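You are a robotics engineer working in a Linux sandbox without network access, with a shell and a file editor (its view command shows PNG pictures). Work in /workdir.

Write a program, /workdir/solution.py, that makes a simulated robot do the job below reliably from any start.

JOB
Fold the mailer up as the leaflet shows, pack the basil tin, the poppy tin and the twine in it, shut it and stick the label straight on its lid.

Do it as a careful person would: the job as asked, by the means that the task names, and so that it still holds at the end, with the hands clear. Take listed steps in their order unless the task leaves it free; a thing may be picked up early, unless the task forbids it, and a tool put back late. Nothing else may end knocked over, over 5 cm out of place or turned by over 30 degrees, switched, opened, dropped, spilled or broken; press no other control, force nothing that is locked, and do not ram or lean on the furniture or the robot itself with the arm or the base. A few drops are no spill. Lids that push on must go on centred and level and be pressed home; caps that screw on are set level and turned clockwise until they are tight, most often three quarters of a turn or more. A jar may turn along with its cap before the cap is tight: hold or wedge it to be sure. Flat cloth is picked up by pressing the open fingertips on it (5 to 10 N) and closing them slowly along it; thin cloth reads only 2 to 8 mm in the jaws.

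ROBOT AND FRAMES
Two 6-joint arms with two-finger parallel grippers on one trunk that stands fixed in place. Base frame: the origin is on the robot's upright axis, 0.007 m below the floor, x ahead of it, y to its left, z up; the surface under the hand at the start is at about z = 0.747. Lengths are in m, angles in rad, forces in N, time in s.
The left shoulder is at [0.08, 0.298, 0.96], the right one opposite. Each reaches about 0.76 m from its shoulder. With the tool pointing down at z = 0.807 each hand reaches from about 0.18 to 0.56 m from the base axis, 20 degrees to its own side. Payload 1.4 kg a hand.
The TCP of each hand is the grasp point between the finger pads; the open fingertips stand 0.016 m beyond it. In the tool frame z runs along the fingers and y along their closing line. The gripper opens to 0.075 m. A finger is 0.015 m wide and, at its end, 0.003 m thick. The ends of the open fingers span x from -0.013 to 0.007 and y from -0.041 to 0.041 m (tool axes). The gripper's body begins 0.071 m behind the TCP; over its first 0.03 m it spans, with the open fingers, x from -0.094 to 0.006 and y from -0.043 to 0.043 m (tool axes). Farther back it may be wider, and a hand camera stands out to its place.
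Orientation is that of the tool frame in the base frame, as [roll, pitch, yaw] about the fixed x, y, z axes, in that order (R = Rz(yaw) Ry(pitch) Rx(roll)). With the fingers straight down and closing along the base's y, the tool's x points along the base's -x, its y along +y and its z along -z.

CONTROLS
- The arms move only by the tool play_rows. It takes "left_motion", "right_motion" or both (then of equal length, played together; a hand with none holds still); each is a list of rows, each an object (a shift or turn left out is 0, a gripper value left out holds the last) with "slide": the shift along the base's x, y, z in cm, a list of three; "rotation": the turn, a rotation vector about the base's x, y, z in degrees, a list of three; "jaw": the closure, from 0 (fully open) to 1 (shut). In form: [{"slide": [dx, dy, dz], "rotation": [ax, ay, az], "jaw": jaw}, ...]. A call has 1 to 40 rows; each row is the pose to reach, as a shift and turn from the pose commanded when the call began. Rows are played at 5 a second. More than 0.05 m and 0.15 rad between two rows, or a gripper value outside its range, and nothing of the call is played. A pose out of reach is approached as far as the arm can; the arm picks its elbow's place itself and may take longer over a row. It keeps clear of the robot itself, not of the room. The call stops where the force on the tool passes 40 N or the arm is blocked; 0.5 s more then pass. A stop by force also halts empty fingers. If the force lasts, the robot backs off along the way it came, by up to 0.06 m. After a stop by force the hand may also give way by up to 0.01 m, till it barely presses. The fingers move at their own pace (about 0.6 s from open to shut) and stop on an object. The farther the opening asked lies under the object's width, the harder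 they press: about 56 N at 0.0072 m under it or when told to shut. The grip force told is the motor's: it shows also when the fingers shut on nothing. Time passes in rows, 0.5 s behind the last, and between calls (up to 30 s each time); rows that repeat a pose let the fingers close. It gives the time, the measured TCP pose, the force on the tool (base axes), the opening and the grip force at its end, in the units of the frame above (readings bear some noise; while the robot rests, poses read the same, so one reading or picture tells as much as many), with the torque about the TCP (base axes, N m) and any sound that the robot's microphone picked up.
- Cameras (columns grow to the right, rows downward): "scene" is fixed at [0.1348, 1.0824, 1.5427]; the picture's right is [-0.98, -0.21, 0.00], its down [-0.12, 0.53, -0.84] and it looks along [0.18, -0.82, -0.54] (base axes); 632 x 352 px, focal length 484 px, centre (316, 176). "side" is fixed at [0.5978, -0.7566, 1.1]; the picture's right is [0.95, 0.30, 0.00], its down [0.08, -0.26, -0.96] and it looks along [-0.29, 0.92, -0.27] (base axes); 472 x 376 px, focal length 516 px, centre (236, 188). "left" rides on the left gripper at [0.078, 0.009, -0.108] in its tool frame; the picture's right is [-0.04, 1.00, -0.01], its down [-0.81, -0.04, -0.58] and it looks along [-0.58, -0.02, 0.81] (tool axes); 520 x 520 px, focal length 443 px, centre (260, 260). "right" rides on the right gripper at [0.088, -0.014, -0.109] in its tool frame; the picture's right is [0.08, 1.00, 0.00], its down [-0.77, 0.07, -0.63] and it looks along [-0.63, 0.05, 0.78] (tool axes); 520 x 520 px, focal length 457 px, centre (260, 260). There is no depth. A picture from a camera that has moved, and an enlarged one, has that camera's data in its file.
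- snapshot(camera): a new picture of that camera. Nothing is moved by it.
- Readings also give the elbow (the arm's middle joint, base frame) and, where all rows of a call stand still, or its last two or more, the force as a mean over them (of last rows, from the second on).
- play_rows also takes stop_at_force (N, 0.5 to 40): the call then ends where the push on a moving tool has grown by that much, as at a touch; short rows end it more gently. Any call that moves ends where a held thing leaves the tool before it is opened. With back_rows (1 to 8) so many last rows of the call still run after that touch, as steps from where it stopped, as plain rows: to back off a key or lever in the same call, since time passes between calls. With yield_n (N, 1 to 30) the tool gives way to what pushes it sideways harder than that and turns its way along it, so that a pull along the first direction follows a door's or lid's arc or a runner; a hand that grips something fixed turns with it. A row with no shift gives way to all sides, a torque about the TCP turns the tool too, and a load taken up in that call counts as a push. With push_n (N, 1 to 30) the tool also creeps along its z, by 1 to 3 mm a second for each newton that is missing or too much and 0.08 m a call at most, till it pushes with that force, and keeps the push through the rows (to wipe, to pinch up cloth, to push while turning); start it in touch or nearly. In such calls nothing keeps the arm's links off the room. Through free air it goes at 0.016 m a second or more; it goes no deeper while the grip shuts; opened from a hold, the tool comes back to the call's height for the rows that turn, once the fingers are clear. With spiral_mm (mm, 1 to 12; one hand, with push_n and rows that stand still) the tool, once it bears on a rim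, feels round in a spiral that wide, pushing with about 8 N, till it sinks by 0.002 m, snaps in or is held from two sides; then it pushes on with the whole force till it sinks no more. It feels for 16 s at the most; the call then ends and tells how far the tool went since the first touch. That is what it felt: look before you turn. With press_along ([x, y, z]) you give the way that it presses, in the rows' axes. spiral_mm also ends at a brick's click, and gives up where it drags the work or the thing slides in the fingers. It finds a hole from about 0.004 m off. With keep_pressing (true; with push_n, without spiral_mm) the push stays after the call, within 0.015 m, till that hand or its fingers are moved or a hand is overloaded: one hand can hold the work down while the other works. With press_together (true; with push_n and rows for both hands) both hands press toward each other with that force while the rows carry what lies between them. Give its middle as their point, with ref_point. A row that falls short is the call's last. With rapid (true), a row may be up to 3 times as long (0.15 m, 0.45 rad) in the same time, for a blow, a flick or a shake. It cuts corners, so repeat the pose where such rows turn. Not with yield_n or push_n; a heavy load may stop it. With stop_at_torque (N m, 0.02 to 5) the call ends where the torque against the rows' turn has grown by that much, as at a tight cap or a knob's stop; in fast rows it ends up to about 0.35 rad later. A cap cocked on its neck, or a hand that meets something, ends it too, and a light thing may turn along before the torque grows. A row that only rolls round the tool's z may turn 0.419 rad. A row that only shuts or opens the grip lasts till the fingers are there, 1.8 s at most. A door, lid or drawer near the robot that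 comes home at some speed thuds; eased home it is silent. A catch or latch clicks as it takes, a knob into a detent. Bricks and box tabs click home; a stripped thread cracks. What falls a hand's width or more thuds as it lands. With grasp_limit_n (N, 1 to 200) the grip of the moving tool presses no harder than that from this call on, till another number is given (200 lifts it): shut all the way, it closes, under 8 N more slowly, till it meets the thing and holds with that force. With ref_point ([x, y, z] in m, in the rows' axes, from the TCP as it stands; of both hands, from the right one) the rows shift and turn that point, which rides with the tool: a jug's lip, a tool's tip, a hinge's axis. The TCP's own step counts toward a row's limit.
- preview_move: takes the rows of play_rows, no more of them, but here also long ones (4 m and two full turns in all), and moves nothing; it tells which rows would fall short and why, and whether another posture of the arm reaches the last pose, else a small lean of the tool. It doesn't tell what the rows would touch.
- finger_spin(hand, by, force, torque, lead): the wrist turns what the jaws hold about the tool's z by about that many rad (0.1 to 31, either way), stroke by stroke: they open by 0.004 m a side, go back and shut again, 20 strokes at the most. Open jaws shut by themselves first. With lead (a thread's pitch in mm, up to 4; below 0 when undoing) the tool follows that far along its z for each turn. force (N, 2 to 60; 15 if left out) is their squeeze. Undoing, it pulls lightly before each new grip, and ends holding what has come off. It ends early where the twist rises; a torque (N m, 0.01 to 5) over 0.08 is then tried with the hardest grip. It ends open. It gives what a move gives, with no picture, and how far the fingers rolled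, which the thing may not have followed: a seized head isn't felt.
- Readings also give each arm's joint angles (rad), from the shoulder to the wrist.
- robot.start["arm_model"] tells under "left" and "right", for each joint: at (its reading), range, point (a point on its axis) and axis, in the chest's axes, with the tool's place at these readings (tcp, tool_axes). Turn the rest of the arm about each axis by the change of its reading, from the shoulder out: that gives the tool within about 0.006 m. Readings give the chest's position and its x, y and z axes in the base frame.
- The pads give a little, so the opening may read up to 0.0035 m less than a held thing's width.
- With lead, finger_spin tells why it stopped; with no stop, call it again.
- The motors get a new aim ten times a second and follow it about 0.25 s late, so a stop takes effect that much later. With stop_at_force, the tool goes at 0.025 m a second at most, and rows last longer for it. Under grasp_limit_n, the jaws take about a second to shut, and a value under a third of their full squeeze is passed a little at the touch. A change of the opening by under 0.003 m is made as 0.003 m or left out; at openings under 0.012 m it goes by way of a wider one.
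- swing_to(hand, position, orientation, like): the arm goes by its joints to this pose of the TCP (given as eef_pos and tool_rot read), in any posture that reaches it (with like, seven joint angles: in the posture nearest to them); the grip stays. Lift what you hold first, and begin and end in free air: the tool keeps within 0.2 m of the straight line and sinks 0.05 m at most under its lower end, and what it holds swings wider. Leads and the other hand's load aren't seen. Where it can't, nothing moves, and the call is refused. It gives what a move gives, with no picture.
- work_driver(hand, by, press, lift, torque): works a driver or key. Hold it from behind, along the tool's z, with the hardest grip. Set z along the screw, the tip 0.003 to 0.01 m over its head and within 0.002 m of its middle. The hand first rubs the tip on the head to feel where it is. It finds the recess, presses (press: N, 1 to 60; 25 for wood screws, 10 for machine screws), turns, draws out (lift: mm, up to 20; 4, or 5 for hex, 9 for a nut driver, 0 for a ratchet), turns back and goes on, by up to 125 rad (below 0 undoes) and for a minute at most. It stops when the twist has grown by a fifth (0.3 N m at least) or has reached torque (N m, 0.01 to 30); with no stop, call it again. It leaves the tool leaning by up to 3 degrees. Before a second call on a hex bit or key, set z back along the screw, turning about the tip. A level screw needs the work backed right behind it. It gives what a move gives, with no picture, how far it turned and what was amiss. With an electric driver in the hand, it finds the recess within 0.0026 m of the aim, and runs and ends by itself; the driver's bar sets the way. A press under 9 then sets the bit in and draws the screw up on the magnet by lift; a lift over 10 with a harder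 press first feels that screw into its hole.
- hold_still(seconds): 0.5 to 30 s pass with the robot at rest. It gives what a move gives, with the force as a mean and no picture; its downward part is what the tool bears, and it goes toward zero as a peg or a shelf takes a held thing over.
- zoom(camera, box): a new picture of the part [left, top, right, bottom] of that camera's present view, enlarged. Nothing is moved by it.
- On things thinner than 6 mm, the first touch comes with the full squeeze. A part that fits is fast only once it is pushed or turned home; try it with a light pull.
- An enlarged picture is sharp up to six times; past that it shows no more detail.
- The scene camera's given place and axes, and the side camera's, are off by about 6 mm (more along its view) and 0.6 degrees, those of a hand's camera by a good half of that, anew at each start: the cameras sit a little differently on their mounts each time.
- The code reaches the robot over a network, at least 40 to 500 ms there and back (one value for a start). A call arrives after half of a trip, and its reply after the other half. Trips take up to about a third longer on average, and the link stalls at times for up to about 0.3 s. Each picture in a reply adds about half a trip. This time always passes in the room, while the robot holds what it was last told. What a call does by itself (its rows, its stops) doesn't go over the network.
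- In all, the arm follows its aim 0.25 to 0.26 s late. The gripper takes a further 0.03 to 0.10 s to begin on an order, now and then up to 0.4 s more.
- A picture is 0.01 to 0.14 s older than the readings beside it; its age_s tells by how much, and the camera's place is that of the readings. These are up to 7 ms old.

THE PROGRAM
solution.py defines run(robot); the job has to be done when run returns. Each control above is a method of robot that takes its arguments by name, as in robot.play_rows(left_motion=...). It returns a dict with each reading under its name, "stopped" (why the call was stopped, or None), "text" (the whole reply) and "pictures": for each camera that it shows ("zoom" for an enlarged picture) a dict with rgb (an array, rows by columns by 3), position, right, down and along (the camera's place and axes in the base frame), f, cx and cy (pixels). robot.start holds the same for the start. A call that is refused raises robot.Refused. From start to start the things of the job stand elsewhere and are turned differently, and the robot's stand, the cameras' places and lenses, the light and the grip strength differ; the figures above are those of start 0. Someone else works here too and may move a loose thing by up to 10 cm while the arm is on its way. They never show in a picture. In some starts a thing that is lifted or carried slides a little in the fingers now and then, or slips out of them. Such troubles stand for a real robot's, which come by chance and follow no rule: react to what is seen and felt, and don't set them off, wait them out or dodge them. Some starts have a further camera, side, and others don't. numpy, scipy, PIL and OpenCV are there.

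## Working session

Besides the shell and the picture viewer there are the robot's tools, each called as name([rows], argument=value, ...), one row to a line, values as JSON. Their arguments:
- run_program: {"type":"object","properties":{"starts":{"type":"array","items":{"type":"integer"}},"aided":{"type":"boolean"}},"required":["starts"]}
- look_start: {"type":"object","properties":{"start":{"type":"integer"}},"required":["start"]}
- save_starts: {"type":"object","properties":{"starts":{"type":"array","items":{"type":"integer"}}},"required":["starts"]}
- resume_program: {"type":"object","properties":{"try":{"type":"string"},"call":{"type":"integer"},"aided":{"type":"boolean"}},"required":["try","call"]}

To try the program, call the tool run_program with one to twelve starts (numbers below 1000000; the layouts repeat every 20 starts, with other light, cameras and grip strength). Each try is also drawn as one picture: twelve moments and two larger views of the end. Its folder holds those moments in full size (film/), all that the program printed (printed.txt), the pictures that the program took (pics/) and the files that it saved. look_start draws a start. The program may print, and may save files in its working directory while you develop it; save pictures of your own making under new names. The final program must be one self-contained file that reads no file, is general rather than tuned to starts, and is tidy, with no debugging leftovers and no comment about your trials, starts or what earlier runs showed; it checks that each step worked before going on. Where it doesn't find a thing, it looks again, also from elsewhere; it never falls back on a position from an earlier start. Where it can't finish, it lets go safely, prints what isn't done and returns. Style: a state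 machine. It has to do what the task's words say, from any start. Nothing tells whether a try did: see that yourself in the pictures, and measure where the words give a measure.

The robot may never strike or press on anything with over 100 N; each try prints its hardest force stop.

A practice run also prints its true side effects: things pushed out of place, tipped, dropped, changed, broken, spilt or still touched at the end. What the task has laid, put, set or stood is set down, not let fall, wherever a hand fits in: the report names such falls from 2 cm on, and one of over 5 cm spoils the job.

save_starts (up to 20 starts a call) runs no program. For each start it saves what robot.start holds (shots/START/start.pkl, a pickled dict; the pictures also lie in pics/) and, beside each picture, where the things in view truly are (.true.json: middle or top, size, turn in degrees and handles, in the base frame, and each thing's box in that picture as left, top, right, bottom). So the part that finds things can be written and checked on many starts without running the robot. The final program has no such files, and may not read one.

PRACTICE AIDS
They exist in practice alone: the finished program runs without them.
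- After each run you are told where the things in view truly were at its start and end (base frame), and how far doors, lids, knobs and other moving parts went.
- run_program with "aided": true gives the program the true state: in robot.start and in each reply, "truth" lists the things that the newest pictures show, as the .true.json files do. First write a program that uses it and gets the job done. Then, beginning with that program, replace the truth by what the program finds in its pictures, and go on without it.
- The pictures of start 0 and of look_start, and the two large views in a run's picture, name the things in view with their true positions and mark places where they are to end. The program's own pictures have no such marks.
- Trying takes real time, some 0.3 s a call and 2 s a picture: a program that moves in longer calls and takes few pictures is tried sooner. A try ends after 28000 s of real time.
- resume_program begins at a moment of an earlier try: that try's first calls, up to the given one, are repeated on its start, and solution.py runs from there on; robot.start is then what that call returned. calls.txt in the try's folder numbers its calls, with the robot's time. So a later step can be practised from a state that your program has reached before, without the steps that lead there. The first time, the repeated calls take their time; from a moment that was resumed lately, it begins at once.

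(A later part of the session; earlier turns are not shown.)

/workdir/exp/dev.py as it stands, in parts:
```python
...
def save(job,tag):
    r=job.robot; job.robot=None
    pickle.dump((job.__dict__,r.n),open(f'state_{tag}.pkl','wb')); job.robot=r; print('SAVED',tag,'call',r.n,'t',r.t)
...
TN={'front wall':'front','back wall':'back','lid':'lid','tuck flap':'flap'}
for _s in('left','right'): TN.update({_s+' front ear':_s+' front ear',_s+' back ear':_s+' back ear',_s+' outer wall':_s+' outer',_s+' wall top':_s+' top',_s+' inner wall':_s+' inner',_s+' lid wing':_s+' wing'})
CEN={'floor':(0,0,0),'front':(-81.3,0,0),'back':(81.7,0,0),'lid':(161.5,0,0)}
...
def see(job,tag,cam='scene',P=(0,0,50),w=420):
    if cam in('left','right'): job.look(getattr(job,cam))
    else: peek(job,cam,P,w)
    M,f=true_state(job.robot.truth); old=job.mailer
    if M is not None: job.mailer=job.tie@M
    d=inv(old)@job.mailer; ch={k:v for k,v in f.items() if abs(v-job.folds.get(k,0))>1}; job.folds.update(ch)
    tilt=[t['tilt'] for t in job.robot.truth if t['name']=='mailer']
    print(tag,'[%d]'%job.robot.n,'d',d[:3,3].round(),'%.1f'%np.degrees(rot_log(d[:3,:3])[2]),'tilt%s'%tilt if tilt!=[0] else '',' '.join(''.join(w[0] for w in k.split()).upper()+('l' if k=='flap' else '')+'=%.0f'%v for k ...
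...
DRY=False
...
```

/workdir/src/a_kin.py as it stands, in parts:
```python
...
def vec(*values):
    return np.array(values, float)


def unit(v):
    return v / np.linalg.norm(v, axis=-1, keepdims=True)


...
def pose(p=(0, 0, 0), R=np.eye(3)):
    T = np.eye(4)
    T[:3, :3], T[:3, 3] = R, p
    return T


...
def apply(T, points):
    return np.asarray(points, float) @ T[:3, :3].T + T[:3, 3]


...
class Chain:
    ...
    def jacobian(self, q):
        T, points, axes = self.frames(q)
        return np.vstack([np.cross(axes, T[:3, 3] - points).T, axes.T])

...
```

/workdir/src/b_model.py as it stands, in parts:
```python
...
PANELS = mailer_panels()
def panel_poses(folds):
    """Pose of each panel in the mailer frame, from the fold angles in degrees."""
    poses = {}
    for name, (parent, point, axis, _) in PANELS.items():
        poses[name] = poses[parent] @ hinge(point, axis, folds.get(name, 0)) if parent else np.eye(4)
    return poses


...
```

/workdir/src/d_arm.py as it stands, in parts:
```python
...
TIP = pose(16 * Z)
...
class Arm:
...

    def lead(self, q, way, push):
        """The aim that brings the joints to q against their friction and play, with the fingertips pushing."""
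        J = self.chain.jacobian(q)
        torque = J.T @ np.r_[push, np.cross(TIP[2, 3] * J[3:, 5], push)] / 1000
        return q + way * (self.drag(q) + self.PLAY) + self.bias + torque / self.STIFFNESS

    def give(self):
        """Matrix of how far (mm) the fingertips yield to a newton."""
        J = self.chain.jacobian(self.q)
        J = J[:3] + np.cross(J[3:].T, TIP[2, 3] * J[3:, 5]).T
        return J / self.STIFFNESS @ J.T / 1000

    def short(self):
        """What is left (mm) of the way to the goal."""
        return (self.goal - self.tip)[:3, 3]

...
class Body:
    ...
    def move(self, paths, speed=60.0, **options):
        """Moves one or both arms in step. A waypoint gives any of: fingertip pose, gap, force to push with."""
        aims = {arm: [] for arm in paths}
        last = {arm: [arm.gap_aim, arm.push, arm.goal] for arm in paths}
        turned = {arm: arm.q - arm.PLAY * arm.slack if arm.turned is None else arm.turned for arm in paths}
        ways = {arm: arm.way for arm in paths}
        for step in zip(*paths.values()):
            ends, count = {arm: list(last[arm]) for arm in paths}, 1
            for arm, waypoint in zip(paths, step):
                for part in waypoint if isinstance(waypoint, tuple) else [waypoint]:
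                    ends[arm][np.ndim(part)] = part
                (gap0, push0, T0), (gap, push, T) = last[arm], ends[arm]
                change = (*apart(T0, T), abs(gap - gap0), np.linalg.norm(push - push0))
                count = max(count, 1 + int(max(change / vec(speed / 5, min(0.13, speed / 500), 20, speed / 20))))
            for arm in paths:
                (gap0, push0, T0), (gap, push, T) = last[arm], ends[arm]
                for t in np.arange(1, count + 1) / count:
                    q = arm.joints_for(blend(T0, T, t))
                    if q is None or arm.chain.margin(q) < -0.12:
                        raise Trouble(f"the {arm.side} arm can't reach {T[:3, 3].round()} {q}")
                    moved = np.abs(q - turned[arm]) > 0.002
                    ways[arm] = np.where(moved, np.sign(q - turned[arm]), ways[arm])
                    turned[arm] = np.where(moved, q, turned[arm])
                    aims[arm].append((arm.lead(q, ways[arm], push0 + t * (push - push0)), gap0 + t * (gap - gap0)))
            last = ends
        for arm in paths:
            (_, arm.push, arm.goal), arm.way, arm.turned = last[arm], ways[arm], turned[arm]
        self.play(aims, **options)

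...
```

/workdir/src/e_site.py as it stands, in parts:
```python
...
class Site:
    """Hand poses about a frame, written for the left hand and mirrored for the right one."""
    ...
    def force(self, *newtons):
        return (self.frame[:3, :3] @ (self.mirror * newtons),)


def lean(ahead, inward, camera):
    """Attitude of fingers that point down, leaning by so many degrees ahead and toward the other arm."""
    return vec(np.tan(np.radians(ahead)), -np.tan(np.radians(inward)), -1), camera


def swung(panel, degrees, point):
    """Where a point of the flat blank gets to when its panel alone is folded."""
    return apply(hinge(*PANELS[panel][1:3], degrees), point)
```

View /workdir/v/a.png

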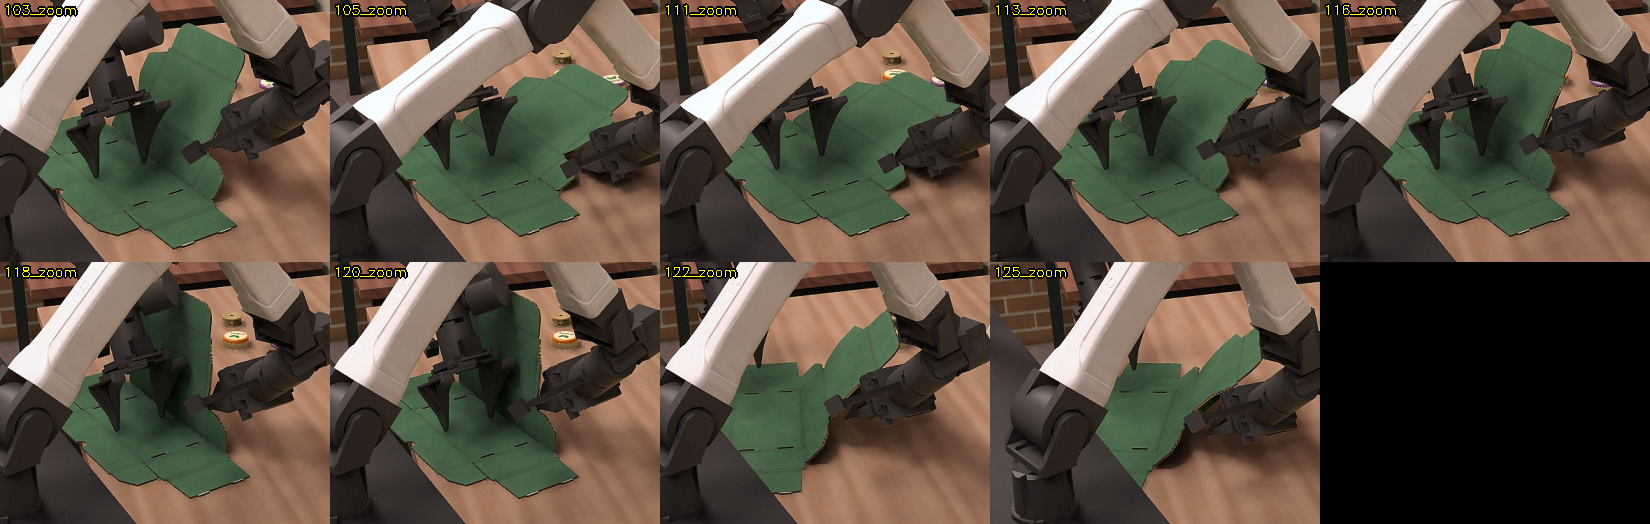

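```bash
cd /workdir && cat > exp/lib.py <<'E'
CREASE={'front':203,'back':203,'lid':187,'flap':177,'front ear':50,'back ear':50,'outer':108,'top':103,'inner':103,'wing':96}
def sites(job): return [Site(job.mailer@pose(1.0*Z),a) for a in job.arms]
def sweep(job,arm,panel,point,angles,attitude,gap=0,finger=None,along=0,rest=0,extra=0,folds={},plus=(0,0,0),S=None,limit=4):
    """angles[0] is where it starts"""
    for a0,a1 in zip(angles,angles[1:]):
        site=Site(job.mailer@pose(1.0*Z),arm); path=[]
        for a in np.linspace(a0,a1,2+int(abs(a1-a0)/12))[1:]:
            T=panel_poses({**folds,panel:a})[panel]; _,h,ax,_=PANELS[panel]; out=np.cross(Z,ax); r=(np.array(point)-h)@out
            f=0.018*CREASE[panel.replace('left ','')]*max(0,a-max(rest,0.56*(a-12)))/r
            f=f+extra*min(1,f/0.5)
            path.append(site(apply(T,point),attitude(a) if callable(attitude) else attitude,gap,finger)+site.force(*(T[:3,:3]@(f*Z-(along(a) if callable(along) else along)*out)+plus)))
        job.move({arm:path},30); rest=max(rest,0.56*(a-12))
        n=site.force(*T[:3,2])[0]; d=arm.short()@n/(n@arm.give()@n); extra=np.clip(extra+d,-1,limit)
        if S: S('%s %d f%.1f%+.1f'%(panel,a1,f,d))
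    return extra
E
sed -i 's#exp/dev.py exp/\$1#exp/dev.py exp/lib.py exp/$1#' mk
cat > exp/e9.py <<'E'
STATE='/workdir/runs/021_start11/state_cal.pkl'
def steps(job):
    R,L=job.arms; r,l=sites(job); mv=job.move; S=lambda t: see(job,t,'side',(20,0,60),440)
    hold=lean(0,30,Y); wing='left wing'
    pry=lambda p,t: l(p,lean(12,t,-X),30,Y)
    mv({R:[r((130,50,120),hold,75),r((130,50,20),hold,75)],L:[pry((168,146,100),12),pry((168,146,20),12)]},150)
    mv({R:[r((130,50,1.5),hold,75),-14*Z],L:[pry((168,145,-1.5),12),-2*Z]},30)
    mv({L:[pry((168,139.3,-1.5),12)+l.force(0,-5,-2)],R:[r.force(0,-3,-14)]},20)
    sweep(job,L,wing,(168,139.3,-1),(0,20,32),lambda a:lean(12,12-0.6*a,-X),30,Y,along=5,extra=1,S=S)
    mv({L:[0*Z,pry(swung(wing,30,(168,153,-1)),-5)],R:[-14*Z,0*Z]},40); r,l=sites(job)
    hook=lean(0,58,-X)
    mv({L:[l((165,160,30),hook)]*2+[l((165,160,15),hook)],R:[r((130,50,25),hold,75),r((-10,20,25),hold,70),r((-10,20,10),hold,70)]},120)
    mv({R:[r((-10,20,1.5),hold,70),-20*Z,-20*Z],L:[l((165,148,0),hook),l((160,108,-0.5),hook),l((126,103,-0.5),hook)]},30); S('at root')
    sweep(job,L,'back',(126,103,-4),(0,25,50,75),hook,extra=1,plus=(0,-1,0),S=S)
    sweep(job,L,'back',(126,103,-4),(75,25),hook,rest=35)
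    far=lean(0,35,Y)
    mv({R:[0*Z,r((-10,20,20),hold,70),r((0,188,20),far,75)]},100)
    mv({R:[r((0,188,1.5),far,75),-25*Z],L:[l(swung('back',28,(117,90,-10)),hook),l(swung('back',28,(116,76,-10)),hook)]},30); S('under')
    e=sweep(job,L,'back',(116,76,-7),(28,60,90,115,140,160,175),hook,rest=35,along=lambda a:np.interp(a,(30,60,130,160),(0,1,1.5,0)),S=S)
    sweep(job,L,'back',(116,76,-7),(175,75),hook,rest=95); r,l=sites(job)
    mv({L:[l((100,180,60),hook)]},80); S('free'); save(job,'back')
E
./dry e9 | grep  'move.*{.*:'
```

```text
   move 1 t5 ['l', 'r'] {'joint': 0.1}
   move 8 t25 ['l', 'r'] {'table': 11.0}
```

resume_program(try="021_start11", call=60, aided=true)

```text
start 11: the program ran to its end; ended at 209 s after 37 calls; force stops 0; side effects: post mailer left inner is still touched; picture: runs/025_start11/film.png
truly, at the start (base frame, m): mailer middle [0.361, -0.058, 0.743], turned -74.0 degrees; basil tin middle [0.692, 0.145, 0.751], turned -6.0 degrees; mailer inside top [0.365, -0.057, 0.744], turned -74.0 degrees; poppy tin middle [0.63, 0.215, 0.751], turned 133.0 degrees; twine middle [0.678, 0.315, 0.751], turned 63.0 degrees; label middle [0.569, -0.436, 0.816], turned -69.0 degrees; mailer right outer wall middle [0.398, -0.184, 0.743], turned to -0.0 degrees (shut 90.0, open 0.0); mailer right front ear middle [0.319, -0.2, 0.743], turned to -0.0 degrees (shut 90.0, open 0.0); mailer right wall top middle [0.406, -0.214, 0.743], turned to 0.0 degrees (shut 90.0, open 0.0); mailer right inner wall middle [0.415, -0.243, 0.743], turned to 0.0 degrees (shut 90.0, open 0.0); mailer front wall middle [0.283, -0.081, 0.743], turned to -0.0 degrees (shut 90.0, open 0.0); mailer right back ear middle [0.472, -0.154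, 0.743], turned to 0.0 degrees (shut 90.0, open 0.0); mailer back wall middle [0.439, -0.035, 0.743], turned to -0.0 degrees (shut 90.0, open 0.0); mailer right lid wing middle [0.548, -0.12, 0.743], turned to 0.0 degrees (shut 90.0, open 0.0); mailer lid middle [0.516, -0.013, 0.743], turned to -0.0 degrees (shut 90.0, open 0.0); mailer left front ear middle [0.249, 0.037, 0.743], turned to -0.0 degrees (shut 90.0, open 0.0)
truly, at the end (base frame, m): mailer middle [0.326, 0.0, 0.743], turned -90.0 degrees; basil tin middle [0.692, 0.145, 0.751], turned -6.0 degrees; mailer inside top [0.33, 0.0, 0.744], turned -90.0 degrees; poppy tin middle [0.63, 0.215, 0.751], turned 133.0 degrees; twine middle [0.678, 0.315, 0.751], turned 63.0 degrees; label middle [0.569, -0.436, 0.816], turned -69.0 degrees; mailer left inner wall middle [0.326, 0.192, 0.743], turned to 0.4 degrees (shut 90.0, open 0.0); mailer left wall top middle [0.326, 0.162, 0.743], turned to -0.4 degrees (shut 90.0, open 0.0); mailer left outer wall middle [0.326, 0.131, 0.743], turned to 0.0 degrees (shut 90.0, open 0.0); mailer right back ear middle [0.387, -0.123, 0.769], turned to -11.3 degrees (shut 90.0, open 0.0); mailer left back ear middle [0.387, 0.123, 0.769], turned to -11.3 degrees (shut 90.0, open 0.0); mailer right lid wing middle [0.381, -0.111, 0.851], turned to 20.8 degrees (shut 90.0, open 0.0); mailer left front ear middle [0.246, 0.123, 0.743], turned to 1.4 degrees (shut 90.0, open 0.0); mailer right inner wall middle [0.326, -0.192, 0.743], turned to 0.2 degrees (shut 90.0, open 0.0); mailer right wall top middle [0.326, -0.162, 0.743], turned to 0.3 degrees (shut 90.0, open 0.0); mailer right outer wall middle [0.326, -0.131, 0.743], turned to -0.0 degrees (shut 90.0, open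 0.0)
truly, parts that move: mailer right outer wall turns from 90 (shut) to 0 (open) degrees: -0 at the start, -0 to -0 on the way, -0 at the end; mailer right front ear turns from 90 (shut) to 0 (open) degrees: -0 at the start, -0 to -0 on the way, 0 at the end; mailer right wall top turns from 90 (shut) to 0 (open) degrees: 0 at the start, 0 to 0.3 on the way, 0.3 at the end; mailer right inner wall turns from 90 (shut) to 0 (open) degrees: 0 at the start, 0 to 0.2 on the way, 0.2 at the end; mailer front wall turns from 90 (shut) to 0 (open) degrees: -0 at the start, -0 to -0 on the way, 0 at the end; mailer right back ear turns from 90 (shut) to 0 (open) degrees: 0 at the start, -25 to 1.5 on the way, -11.3 at the end; mailer back wall turns from 90 (shut) to 0 (open) degrees: -0 at the start, -0 to 147.8 on the way, 85 at the end; mailer right lid wing turns from 90 (shut) to 0 (open) degrees: 0 at the start, 0 to 40 on the way, 20.8 at the end
left wing 20 f1.6+0.8 [66] d [-0. -0. -0.] 0.0  RW=12 | l[128  50   4]F[-1  5 21] r[ 166 -121   12]F[-6 -7  0]
left wing 32 f2.5+0.3 [68] d [0. 0. 0.] 0.0  RW=26 | l[128  49   4]F[-1  5 21] r[ 165 -117   21]F[-6 -8  1]
at root [72] d [ 0. -0. -0.] -0.0  B=3 L=1 | l[-17  26   0]F[ 0  3 26] r[ 132 -111    1]F[ 6 -5 -3]
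back 25 f1.9+0.8 [74] d [ 0.  0. -0.] 0.0  RW=39 B=14 | l[-17  26   0]F[ 0  1 27] r[ 121 -107   24]F[ 7 -2 -6]
back 50 f3.2+1.3 [76] d [-0.  0.  0.] 0.0  B=38 | l[-17  26   0]F[ 0  2 27] r[ 105 -107   48]F[ 6 -3 -5]
back 75 f5.1-0.8 [78] d [-0. -0. -0.] 0.0  B=70 | l[-17  26   0]F[ 0  2 28] r[  72 -108   65]F[ 7 -4 -3]
under [82] d [-1.  5.  3.] 1.0 tilt[2] RW=21 LO=2 B=31 LFE=1 | l[ -6 187  -3]F[-4  0 29] r[112 -87  15]F[ 4 -3 -3]
back 60 f1.5+1.0 [84] d [-0.  3. 10.] 0.0 tilt[7] LI=2 LT=2 LO=3 B=50 | l[ -6 184 -13]F[-4  3 31] r[ 95 -82  38]F[ 6 -1 -2]
back 90 f3.8+0.0 [86] d [-3. -1.  3.] -0.8 tilt[8] RBE=2 LBE=-4 B=84 | l[ -6 185 -16]F[-2  2 30] r[ 65 -77  52]F[ 7 -1 -2]
back 115 f4.4+0.5 [88] d [-12.  -2.  -3.] -3.3 tilt[6] B=89 | l[ -6 187 -13]F[-1  1 29] r[ 60 -80  49]F[ 7 -2 -2]
back 140 f5.5-1.7 [90] d [ -1.  -2. -13.] -0.5  LI=0 LT=-0 RBE=-3 LO=0 B=138 | l[ -7 188   0]F[ 1  3 28] r[ 16 -81  45]F[ 3 -2  6]
back 160 f4.3+3.2 [92] d [0. 0. 0.] 0.1  RBE=-12 LBE=-12 B=143 | l[ -6 189   0]F[ 1  1 29] r[ 16 -76  37]F[ 4 -4 12]
back 175 f7.9+5.0 [94] d [-0. -0. -0.] -0.0  RBE=-25 LBE=-25 B=148 | l[ -6 189   0]F[ 0  0 29] r[ 13 -75  32]F[ 2 -7 19]
free [97] d [0. 0. 0.] 0.0  RBE=-11 LBE=-11 | l[ -6 188   0]F[ 0  2 30] r[ 101 -181   61]F[-4  1  1]
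SAVED back call 97 t 208.4
```

```bash
cd /workdir && ./last 5 330
```

```text
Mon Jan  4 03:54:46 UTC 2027
runs/025_start11
```

View /workdir/v/a.png

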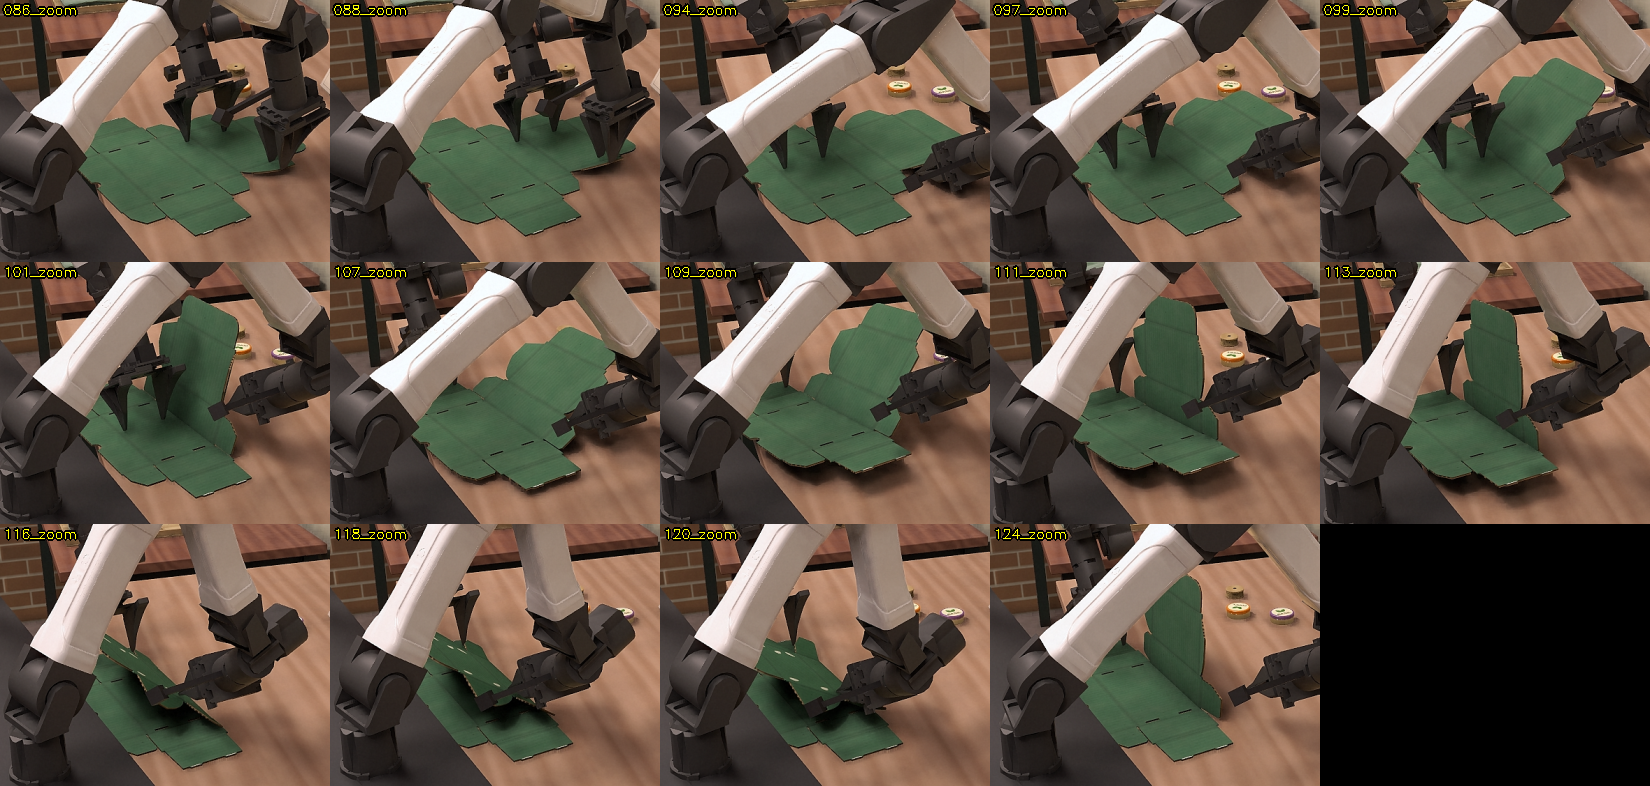

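```bash
cd /workdir && python3 - <<'E'
s=open('exp/lib.py').read()
s=s.replace("T=panel_poses({**folds","P=np.array(point(a) if callable(point) else point); T=panel_poses({**folds").replace("(np.array(point)-h)","(P-h)").replace("apply(T,point)","apply(T,P)")
open('exp/lib.py','w').write(s)
E
cat > exp/e11.py <<'E'
STATE='/workdir/runs/025_start11/state_back.pkl'
def steps(job):
    R,L=job.arms; r,l=sites(job); mv=job.move; S=lambda t: see(job,t,'side',(-20,0,50),380)
    y=-30; att=lambda t: lean(t,15,Y); pry=lambda p,t=12: l(p,att(t),24,-X)
    mv({L:[l((100,200,140),lean(0,30,-X)),l((0,200,140),lean(0,15,vec(-1,1,0))),pry((-90,100,90)),pry((-115,y,20))]},200)
    mv({L:[pry((-115,y,0)),-2*Z]},30); S('landed')
    mv({L:[pry((-108.7,y,0))+l.force(5.5,0,-2)],R:[r.force(-3,0,-25)]},20)
    sweep(job,L,'front',(-108.7,y,0.5),(0,20,38),lambda a:att(12-0.5*a),24,-X,along=5.5,extra=1,S=S)
    mv({L:[pry(swung('front',25,(-110,y,0)),0)+(0*Z,),pry((-118,y,15)),pry((-115,y,2))]},40); S('off')
    depth=12; P=lambda a:(-108.7+depth*np.sin(np.radians(min(90,a+12))),y,-1.5-depth*np.cos(np.radians(min(90,a+12))))
    sweep(job,L,'front',P,(5,15,40,70,100,125,140,150),att(12),24,-X,rest=15,along=lambda a:np.interp(a,(30,70,130,160),(5,2.5,1.5,0)),S=S)
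    sweep(job,L,'front',P,(150,75),att(12),24,-X,rest=85); r,l=sites(job)
    mv({L:[pry((-75,y,80))]},80); S('free'); save(job,'front')
E
./dry e11 | grep  'move.*{.*:'
```

```text
   move 1 t5 ['r'] {'slab': 6.0}
   move 2 t7 ['r'] {'slab': 5.0}
   move 3 t9 ['r', 'l'] {'slab': 6.0}
   move 6 t14 ['r'] {'slab': 3.0}
   move 7 t16 ['r'] {'slab': 7.0}
```

resume_program(try="025_start11", call=97, aided=true)

```text
start 11: the program crashed; ended at 217 s after 2 calls; force stops 0; side effects: post mailer left inner is still touched; picture: runs/026_start11/film.png
truly, at the start (base frame, m): mailer middle [0.361, -0.058, 0.743], turned -74.0 degrees; basil tin middle [0.692, 0.145, 0.751], turned -6.0 degrees; mailer inside top [0.365, -0.057, 0.744], turned -74.0 degrees; poppy tin middle [0.63, 0.215, 0.751], turned 133.0 degrees; twine middle [0.678, 0.315, 0.751], turned 63.0 degrees; label middle [0.569, -0.436, 0.816], turned -69.0 degrees; mailer right outer wall middle [0.398, -0.184, 0.743], turned to -0.0 degrees (shut 90.0, open 0.0); mailer right front ear middle [0.319, -0.2, 0.743], turned to -0.0 degrees (shut 90.0, open 0.0); mailer right wall top middle [0.406, -0.214, 0.743], turned to 0.0 degrees (shut 90.0, open 0.0); mailer right inner wall middle [0.415, -0.243, 0.743], turned to 0.0 degrees (shut 90.0, open 0.0); mailer front wall middle [0.283, -0.081, 0.743], turned to -0.0 degrees (shut 90.0, open 0.0); mailer right back ear middle [0.472, -0.154, 0.743], turned to 0.0 degrees (shut 90.0, open 0.0); mailer back wall middle [0.439, -0.035, 0.743], turned to -0.0 degrees (shut 90.0, open 0.0); mailer right lid wing middle [0.548, -0.12, 0.743], turned to 0.0 degrees (shut 90.0, open 0.0); mailer lid middle [0.516, -0.013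, 0.743], turned to -0.0 degrees (shut 90.0, open 0.0); mailer left front ear middle [0.249, 0.037, 0.743], turned to -0.0 degrees (shut 90.0, open 0.0)
truly, at the end (base frame, m): mailer middle [0.326, 0.0, 0.743], turned -90.0 degrees; basil tin middle [0.692, 0.145, 0.751], turned -6.0 degrees; mailer inside top [0.33, 0.0, 0.744], turned -90.0 degrees; poppy tin middle [0.63, 0.215, 0.751], turned 133.0 degrees; twine middle [0.678, 0.315, 0.751], turned 63.0 degrees; label middle [0.569, -0.436, 0.816], turned -69.0 degrees; mailer left inner wall middle [0.326, 0.192, 0.743], turned to 0.4 degrees (shut 90.0, open 0.0); mailer left wall top middle [0.326, 0.162, 0.743], turned to -0.4 degrees (shut 90.0, open 0.0); mailer front wall middle [0.245, 0.0, 0.743], turned to 0.0 degrees (shut 90.0, open 0.0); mailer left outer wall middle [0.326, 0.131, 0.743], turned to 0.0 degrees (shut 90.0, open 0.0); mailer left back ear middle [0.387, 0.123, 0.769], turned to -11.3 degrees (shut 90.0, open 0.0); mailer left front ear middle [0.246, 0.123, 0.743], turned to 1.4 degrees (shut 90.0, open 0.0); mailer left lid wing middle [0.389, 0.112, 0.851], turned to -1.0 degrees (shut 90.0, open 0.0); mailer right front ear middle [0.246, -0.124, 0.743], turned to 0.0 degrees (shut 90.0, open 0.0); mailer back wall middle [0.382, 0.0, 0.77], turned to 84.9 degrees (shut 90.0, open 0.0); mailer lid middle [0.388, 0.0, 0.85], turned to 1.1 degrees (shut 90.0, open 0.0)
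truly, parts that move: mailer right outer wall turns from 90 (shut) to 0 (open) degrees: -0 at the start, -0 to -0 on the way, -0 at the end; mailer right front ear turns from 90 (shut) to 0 (open) degrees: -0 at the start, -0 to -0 on the way, 0 at the end; mailer right wall top turns from 90 (shut) to 0 (open) degrees: 0 at the start, 0 to 0.3 on the way, 0.3 at the end; mailer right inner wall turns from 90 (shut) to 0 (open) degrees: 0 at the start, 0 to 0.2 on the way, 0.2 at the end; mailer front wall turns from 90 (shut) to 0 (open) degrees: -0 at the start, -0 to -0 on the way, 0 at the end; mailer right back ear turns from 90 (shut) to 0 (open) degrees: 0 at the start, -25 to 1.5 on the way, -11.3 at the end; mailer back wall turns from 90 (shut) to 0 (open) degrees: -0 at the start, -0 to 147.8 on the way, 84.9 at the end; mailer right lid wing turns from 90 (shut) to 0 (open) degrees: 0 at the start, 0 to 40 on the way, 20.8 at the end
  [99] ["right hand out of reach, approached as far as the arm can: row 4 (row 4: the arm would meet the robot's body; short by 0.007 m and 0.0 rad)"]
Traceback (most recent call last):
  File "solution.py", line 850, in run
    steps(job)
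    ~~~~~^^^^^
  File "solution.py", line 871, in steps
    mv({L:[pry((-115,y,0)),-2*Z]},30); S('landed')
    ~~^^^^^^^^^^^^^^^^^^^^^^^^^^^^^^^
  File "solution.py", line 611, in move
    self.play(aims, **options)
    ~~~~~~~~~^^^^^^^^^^^^^^^^^
  File "solution.py", line 575, in play
    raise Trouble(f"a move ended early: {reply['stopped'] or 'out of reach'}")
<run_path>.Trouble: a move ended early: out of reach
```

```bash
cd /workdir && ./last 4 400
```

```text
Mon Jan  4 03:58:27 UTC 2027
runs/026_start11
```

View /workdir/v/a.png

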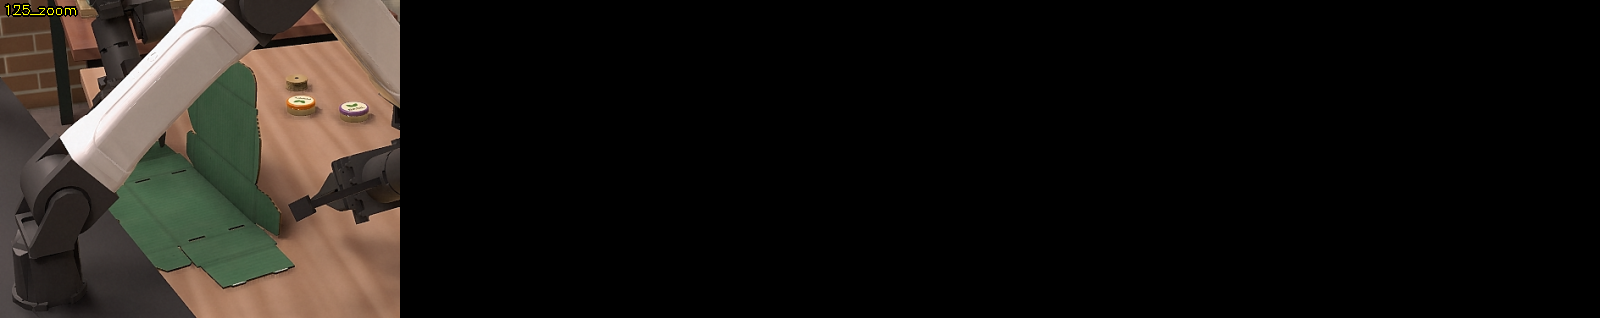

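```bash
cd /workdir && cat >> exp/lib.py <<'E'
FAR=lean(0,35,Y)
def drag(job,goal):
    at=lambda M,a,z: Site(M,a)((0,188,z),FAR,75)
    job.move({a:[at(job.mailer,a,2),-3*Z] for a in job.arms},40)
    job.move({a:[at(goal,a,2)+(2.5*unit((at(goal,a,2)[0]-a.goal)[:3,3])-3*Z,)] for a in job.arms},40)
    job.move({a:[-3*Z] for a in job.arms},40)
E
python3 - <<'E'
s=open('exp/e11.py').read()
s=s.replace("""    mv({L:[l((100,200,140),lean(0,30,-X)),l((0,200,140),lean(0,15,vec(-1,1,0))),pry((-90,100,90)),pry((-115,y,20))]},200)
    mv({L:[pry((-115,y,0)),-2*Z]},30)""","""    mv({L:[l((80,220,70),lean(0,35,vec(-1,1,0))),l((0,210,40),FAR,75),l((0,188,20),FAR,75)]},200)
    drag(job,pose((390,0,job.mailer[2,3]))); S('dragged'); r,l=sites(job)
    mv({L:[0*Z,l((0,188,25),FAR,75),pry((-90,100,40)),pry((-115,y,20))]},200)
    mv({L:[pry((-115,y,0)),-2*Z],R:[r((0,188,1.5),FAR,75),-25*Z]},30)""")
open('exp/e11.py','w').write(s)
E
./dry e11 390 0 0 | grep  'move.*{.*:'
```

```text
<string>:15: RuntimeWarning: invalid value encountered in divide
```

resume_program(try="025_start11", call=97, aided=true)

```text
start 11: the program ran to its end; ended at 265 s after 32 calls; force stops 0; side effects: post mailer left inner is still touched; picture: runs/027_start11/film.png
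truly, at the start (base frame, m): mailer middle [0.361, -0.058, 0.743], turned -74.0 degrees; basil tin middle [0.692, 0.145, 0.751], turned -6.0 degrees; mailer inside top [0.365, -0.057, 0.744], turned -74.0 degrees; poppy tin middle [0.63, 0.215, 0.751], turned 133.0 degrees; twine middle [0.678, 0.315, 0.751], turned 63.0 degrees; label middle [0.569, -0.436, 0.816], turned -69.0 degrees; mailer right outer wall middle [0.398, -0.184, 0.743], turned to -0.0 degrees (shut 90.0, open 0.0); mailer right front ear middle [0.319, -0.2, 0.743], turned to -0.0 degrees (shut 90.0, open 0.0); mailer right wall top middle [0.406, -0.214, 0.743], turned to 0.0 degrees (shut 90.0, open 0.0); mailer right inner wall middle [0.415, -0.243, 0.743], turned to 0.0 degrees (shut 90.0, open 0.0); mailer front wall middle [0.283, -0.081, 0.743], turned to -0.0 degrees (shut 90.0, open 0.0); mailer right back ear middle [0.472, -0.154, 0.743], turned to 0.0 degrees (shut 90.0, open 0.0); mailer back wall middle [0.439, -0.035, 0.743], turned to -0.0 degrees (shut 90.0, open 0.0); mailer right lid wing middle [0.548, -0.12, 0.743], turned to 0.0 degrees (shut 90.0, open 0.0); mailer lid middle [0.516, -0.013, 0.743], turned to -0.0 degrees (shut 90.0, open 0.0); mailer left front ear middle [0.249, 0.037, 0.743], turned to -0.0 degrees (shut 90.0, open 0.0)
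truly, at the end (base frame, m): mailer middle [0.42, 0.019, 0.743], turned -74.0 degrees; basil tin middle [0.692, 0.145, 0.751], turned -6.0 degrees; mailer inside top [0.424, 0.02, 0.744], turned -74.0 degrees; poppy tin middle [0.63, 0.215, 0.751], turned 133.0 degrees; twine middle [0.678, 0.315, 0.751], turned 63.0 degrees; label middle [0.569, -0.436, 0.816], turned -69.0 degrees; mailer left inner wall middle [0.368, 0.204, 0.743], turned to 0.3 degrees (shut 90.0, open 0.0); mailer left wall top middle [0.376, 0.175, 0.743], turned to -0.3 degrees (shut 90.0, open 0.0); mailer left outer wall middle [0.384, 0.145, 0.743], turned to 0.0 degrees (shut 90.0, open 0.0); mailer left back ear middle [0.447, 0.155, 0.768], turned to -11.3 degrees (shut 90.0, open 0.0); mailer front wall middle [0.342, -0.003, 0.743], turned to 1.0 degrees (shut 90.0, open 0.0); mailer left front ear middle [0.309, 0.116, 0.744], turned to 1.2 degrees (shut 90.0, open 0.0); mailer left lid wing middle [0.459, 0.147, 0.85], turned to -1.0 degrees (shut 90.0, open 0.0); mailer lid middle [0.49, 0.039, 0.849], turned to 0.6 degrees (shut 90.0, open 0.0); mailer back wall middle [0.477, 0.035, 0.77], turned to 79.9 degrees (shut 90.0, open 0.0); mailer tuck flap middle [0.502, 0.043, 0.924], turned to 0.0 degrees (shut 90.0, open 0.0)
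truly, parts that move: mailer right outer wall turns from 90 (shut) to 0 (open) degrees: -0 at the start, -0 to -0 on the way, 0 at the end; mailer right front ear turns from 90 (shut) to 0 (open) degrees: -0 at the start, -0.1 to -0 on the way, -0.1 at the end; mailer right wall top turns from 90 (shut) to 0 (open) degrees: 0 at the start, -0.1 to 0.3 on the way, -0 at the end; mailer right inner wall turns from 90 (shut) to 0 (open) degrees: 0 at the start, 0 to 0.2 on the way, 0 at the end; mailer front wall turns from 90 (shut) to 0 (open) degrees: -0 at the start, -0 to 1.4 on the way, 1 at the end; mailer right back ear turns from 90 (shut) to 0 (open) degrees: 0 at the start, -11.3 to 0 on the way, -11.3 at the end; mailer back wall turns from 90 (shut) to 0 (open) degrees: -0 at the start, -0 to 81.6 on the way, 79.9 at the end; mailer right lid wing turns from 90 (shut) to 0 (open) degrees: 0 at the start, 0 to 20.8 on the way, 20.8 at the end
dragged [102] d [49.  6.  0.] 0.7   | l[ 11 187   6]F[-4  0  5] r[   8 -186    6]F[-2 -1  9]
landed [105] d [-1. -1. -0.] 0.5  B=82 | l[  6 190   4]F[ 5 -1 18] r[-103   31    7]F[0 0 8]
front 20 f2.0-5.5 [108] d [14.  4.  0.] 4.9   | l[  4 188   3]F[ 7 -1 18] r[-62  43  35]F[-3 -2  1]
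front 38 f0.6-3.6 [110] d [0. 0. 0.] 0.0   | l[  4 188   3]F[ 7 -1 18] r[-49  36  34]F[-3 -3  1]
off [112] d [ 0. -0. -0.] -0.0   | l[  4 188   3]F[ 8 -2 18] r[-117   34    7]F[-2 -1 11]
front 15 f0.0-0.8 [114] d [12.  3.  0.] 3.7  B=80 | l[  4 186   2]F[ 6  0 18] r[-100   38    7]F[-6 -2  2]
front 40 f1.2+1.9 [116] d [8. 2. 8.] 2.4 tilt[4] LI=2 LT=2 F=1 | l[  4 184  -6]F[ 6 -2 18] r[-99  33   8]F[-4  2 -3]
front 70 f4.3-3.0 [118] d [13. -0. -8.] 3.7  LI=0 LT=-0 | l[  3 183   2]F[ 6 -2 19] r[-44  42  60]F[-3  0  0]
front 100 f3.3-2.1 [120] d [0. 0. 0.] -0.0   | l[  3 183   2]F[ 6 -3 18] r[-22  30  48]F[-4 -2  0]
front 125 f4.3-2.6 [122] d [-0. -0.  0.] -0.0   | l[  3 183   2]F[ 7 -2 20] r[-11  27  34]F[-5 -1  0]
front 140 f4.8-3.4 [124] d [0. 0. 0.] 0.0   | l[  3 183   2]F[ 6 -2 20] r[-9 25 22]F[-4 -1  0]
front 150 f5.2-4.7 [126] d [0. 0. 0.] 0.0   | l[  3 183   2]F[ 6 -1 19] r[-4 25 16]F[-5 -2  1]
free [129] d [ 0.  0. -0.] 0.0   | l[  3 183   2]F[ 7 -3 19] r[-60  29  84]F[ 0 -1 -2]
SAVED front call 129 t 264.5
```

```bash
cd /workdir && ./last 5 330
```

```text
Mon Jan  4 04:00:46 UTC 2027
runs/027_start11
```

View /workdir/v/a.png

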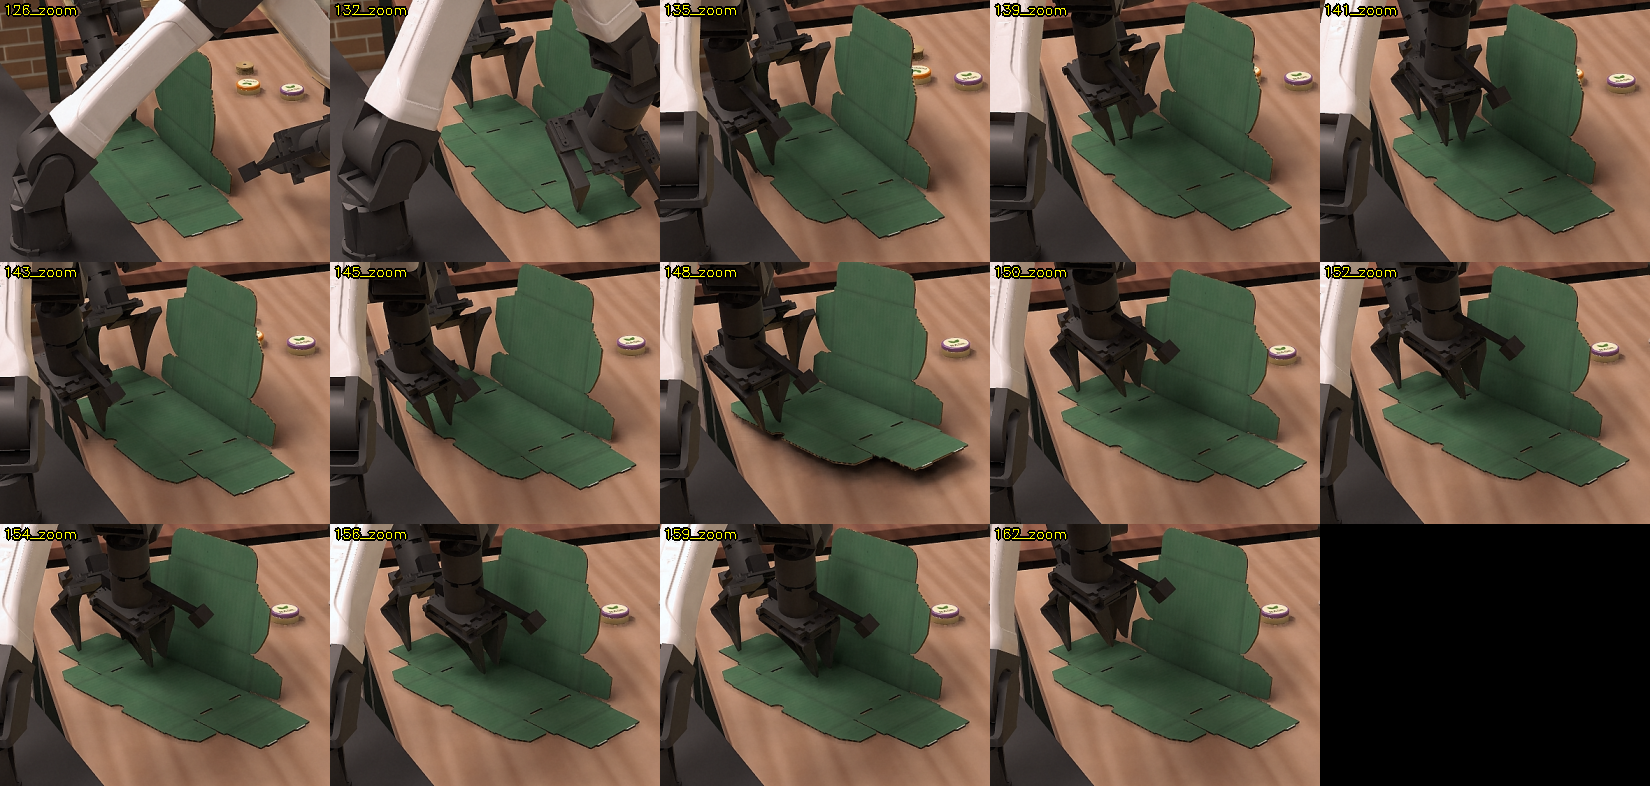

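```bash
cd /workdir && python3 - <<'E'
s=open('src/d_arm.py').read()
s=s.replace('''        J = self.chain.jacobian(q)
        torque = J.T @ np.r_[push, np.cross(TIP[2, 3] * J[3:, 5], push)] / 1000
        return q + way * (self.drag(q) + self.PLAY) + self.bias + torque / self.STIFFNESS
''','''        return q + way * (self.drag(q) + self.PLAY) + self.bias + self.bend(q) @ push
''')
s=s.replace('''    def lead(self''','''    def levers(self, q):
        J = self.chain.jacobian(q)
        return J[:3] + np.cross(J[3:].T, TIP[2, 3] * J[3:, 5]).T

    def bend(self, q):
        """Matrix of how far (rad) the joints yield to a newton on the fingertips."""
        return (self.levers(q) / self.STIFFNESS).T / 1000

    def lead(self''')
s=s.replace('''        J = self.chain.jacobian(self.q)
        J = J[:3] + np.cross(J[3:].T, TIP[2, 3] * J[3:, 5]).T
        return J / self.STIFFNESS @ J.T / 1000
''','''        return self.levers(self.q) @ self.bend(self.q)
''')
s=s.replace('''                    aims[arm].append((arm.lead(q, ways[arm], push0''','''                    if T is T0:
                        strain = arm.bend(q) @ (push - push0)
                        ways[arm] = np.where(np.abs(strain) > arm.friction, np.sign(strain), ways[arm])
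                    aims[arm].append((arm.lead(q, ways[arm], push0''')
open('src/d_arm.py','w').write(s)
E
cat > exp/e11.py <<'E'
STATE='/workdir/runs/021_start11/state_cal.pkl'
def steps(job):
    R,L=job.arms; r,l=sites(job); mv=job.move; S=lambda t: see(job,t,'side',(-20,0,50),380)
    y=30; att=lambda t: lean(t,15,Y); pry=lambda p,t=12: l(p,att(t),24,-X)
    mv({L:[pry((-90,150,120)),pry((-115,y,20))],R:[r((75,100,120),FAR,75),r((75,30,20),FAR,75)]},200)
    mv({L:[pry((-115,y,0)),-2*Z],R:[r((75,30,4),FAR,75),-22*Z]},30); S('landed')
    mv({L:[pry((-108.7,y,0))+l.force(5.5,0,-2)],R:[r.force(-2,0,-22)]},20); S('push')
    sweep(job,L,'front',(-108.7,y,0.5),(0,20,38),lambda a:att(12-0.5*a),24,-X,along=5.5,extra=1,S=S)
    mv({L:[pry(swung('front',25,(-110,y,0)),0)+(0*Z,),pry((-118,y,15)),pry((-115,y,5))]},40); S('off')
    if job.folds.get('front',0)<6 and not DRY: return
    depth=12; P=lambda a:(-108.7+depth*np.sin(np.radians(min(90,a+15))),y,-1.5-depth*np.cos(np.radians(min(90,a+15))))
    sweep(job,L,'front',P,(10,17,40,70,100,125,140,155),att(15),24,-X,rest=15,along=lambda a:np.interp(a,(30,70,130,160),(5,2.5,1.5,0)),S=S)
    sweep(job,L,'front',P,(150,70),att(15),24,-X,rest=85); r,l=sites(job)
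    mv({L:[pry((-80,y,80))]},80); S('free'); save(job,'front')
E
./dry e11 | grep  'move.*{.*:'
```

```text
   move 1 t5 ['r', 'l'] {'joint': 0.09}
   move 11 t26 ['r'] {'hands': 21.0}
   move 12 t27 ['r'] {'hands': 11.0}
   move 13 t28 ['r'] {'hands': 7.0}
   move 14 t32 ['r'] {'hands': 8.0}
```

resume_program(try="021_start11", call=60, aided=true)

```text
start 11: the program ran to its end; ended at 150 s after 12 calls; force stops 0; side effects: post mailer is still touched; post mailer lid is still touched; picture: runs/028_start11/film.png
truly, at the start (base frame, m): mailer middle [0.361, -0.058, 0.743], turned -74.0 degrees; basil tin middle [0.692, 0.145, 0.751], turned -6.0 degrees; mailer inside top [0.365, -0.057, 0.744], turned -74.0 degrees; poppy tin middle [0.63, 0.215, 0.751], turned 133.0 degrees; twine middle [0.678, 0.315, 0.751], turned 63.0 degrees; label middle [0.569, -0.436, 0.816], turned -69.0 degrees; mailer right outer wall middle [0.398, -0.184, 0.743], turned to -0.0 degrees (shut 90.0, open 0.0); mailer right front ear middle [0.319, -0.2, 0.743], turned to -0.0 degrees (shut 90.0, open 0.0); mailer right wall top middle [0.406, -0.214, 0.743], turned to 0.0 degrees (shut 90.0, open 0.0); mailer right inner wall middle [0.415, -0.243, 0.743], turned to 0.0 degrees (shut 90.0, open 0.0); mailer front wall middle [0.283, -0.081, 0.743], turned to -0.0 degrees (shut 90.0, open 0.0); mailer right back ear middle [0.472, -0.154, 0.743], turned to 0.0 degrees (shut 90.0, open 0.0); mailer back wall middle [0.439, -0.035, 0.743], turned to -0.0 degrees (shut 90.0, open 0.0); mailer right lid wing middle [0.548, -0.12, 0.743], turned to 0.0 degrees (shut 90.0, open 0.0); mailer lid middle [0.516, -0.013, 0.743], turned to -0.0 degrees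 (shut 90.0, open 0.0); mailer left front ear middle [0.249, 0.037, 0.743], turned to -0.0 degrees (shut 90.0, open 0.0)
truly, at the end (base frame, m): mailer middle [0.343, -0.002, 0.743], turned -87.0 degrees; basil tin middle [0.692, 0.145, 0.751], turned -6.0 degrees; mailer inside top [0.347, -0.001, 0.744], turned -87.0 degrees; poppy tin middle [0.63, 0.215, 0.751], turned 133.0 degrees; twine middle [0.678, 0.315, 0.751], turned 63.0 degrees; label middle [0.569, -0.436, 0.816], turned -69.0 degrees; mailer back wall middle [0.424, 0.003, 0.743], turned to -0.0 degrees (shut 90.0, open 0.0); mailer front wall middle [0.262, -0.006, 0.743], turned to 0.2 degrees (shut 90.0, open 0.0); mailer left back ear middle [0.415, 0.127, 0.743], turned to 0.0 degrees (shut 90.0, open 0.0); mailer lid middle [0.504, 0.008, 0.743], turned to 0.0 degrees (shut 90.0, open 0.0); mailer right front ear middle [0.27, -0.13, 0.743], turned to 0.0 degrees (shut 90.0, open 0.0); mailer left lid wing middle [0.498, 0.12, 0.743], turned to 0.0 degrees (shut 90.0, open 0.0); mailer left outer wall middle [0.335, 0.129, 0.743], turned to 0.0 degrees (shut 90.0, open 0.0); mailer left wall top middle [0.333, 0.16, 0.743], turned to 0.0 degrees (shut 90.0, open 0.0); mailer right outer wall middle [0.351, -0.132, 0.743], turned to 0.0 degrees (shut 90.0, open 0.0); mailer left front ear middle [0.255, 0.117, 0.743], turned to 0.0 degrees (shut 90.0, open 0.0)
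truly, parts that move: mailer right outer wall turns from 90 (shut) to 0 (open) degrees: -0 at the start, -0 to -0 on the way, 0 at the end; mailer right front ear turns from 90 (shut) to 0 (open) degrees: -0 at the start, -0 to -0 on the way, 0 at the end; mailer right wall top turns from 90 (shut) to 0 (open) degrees: 0 at the start, 0 to 0.1 on the way, 0.1 at the end; mailer right inner wall turns from 90 (shut) to 0 (open) degrees: 0 at the start, 0 to 0 on the way, -0 at the end; mailer front wall turns from 90 (shut) to 0 (open) degrees: -0 at the start, -0 to 0.2 on the way, 0.2 at the end; mailer right back ear turns from 90 (shut) to 0 (open) degrees: 0 at the start, 0 to 0 on the way, 0 at the end; mailer back wall turns from 90 (shut) to 0 (open) degrees: -0 at the start, -0 to -0 on the way, -0 at the end; mailer right lid wing turns from 90 (shut) to 0 (open) degrees: 0 at the start, 0 to 0 on the way, 0 at the end
landed [64] d [-0. -0.  0.] -0.0   | l[68 34  0]F[ 2  0 23] r[-105  -32    4]F[-1  0  6]
push [66] d [0. 0. 0.] 0.0   | l[67 34 -2]F[ 3  0 23] r[-101  -31    4]F[-9 -3  3]
front 20 f2.0-5.4 [68] d [-0.  0. -0.] -0.0   | l[67 34 -2]F[ 3  1 26] r[-56 -16  32]F[-1 -3  1]
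front 38 f0.6-4.4 [70] d [ 0. -0.  0.] 0.0   | l[66 34 -2]F[ 2  1 26] r[-50 -22  37]F[-3 -2  1]
off [72] d [-0.  0. -0.] -0.0   | l[67 34 -2]F[ 2  1 24] r[-106  -31    8]F[-1  0  2]
```

```bash
cd /workdir && ./last 5 330
```

```text
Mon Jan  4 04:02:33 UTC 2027
runs/028_start11
```

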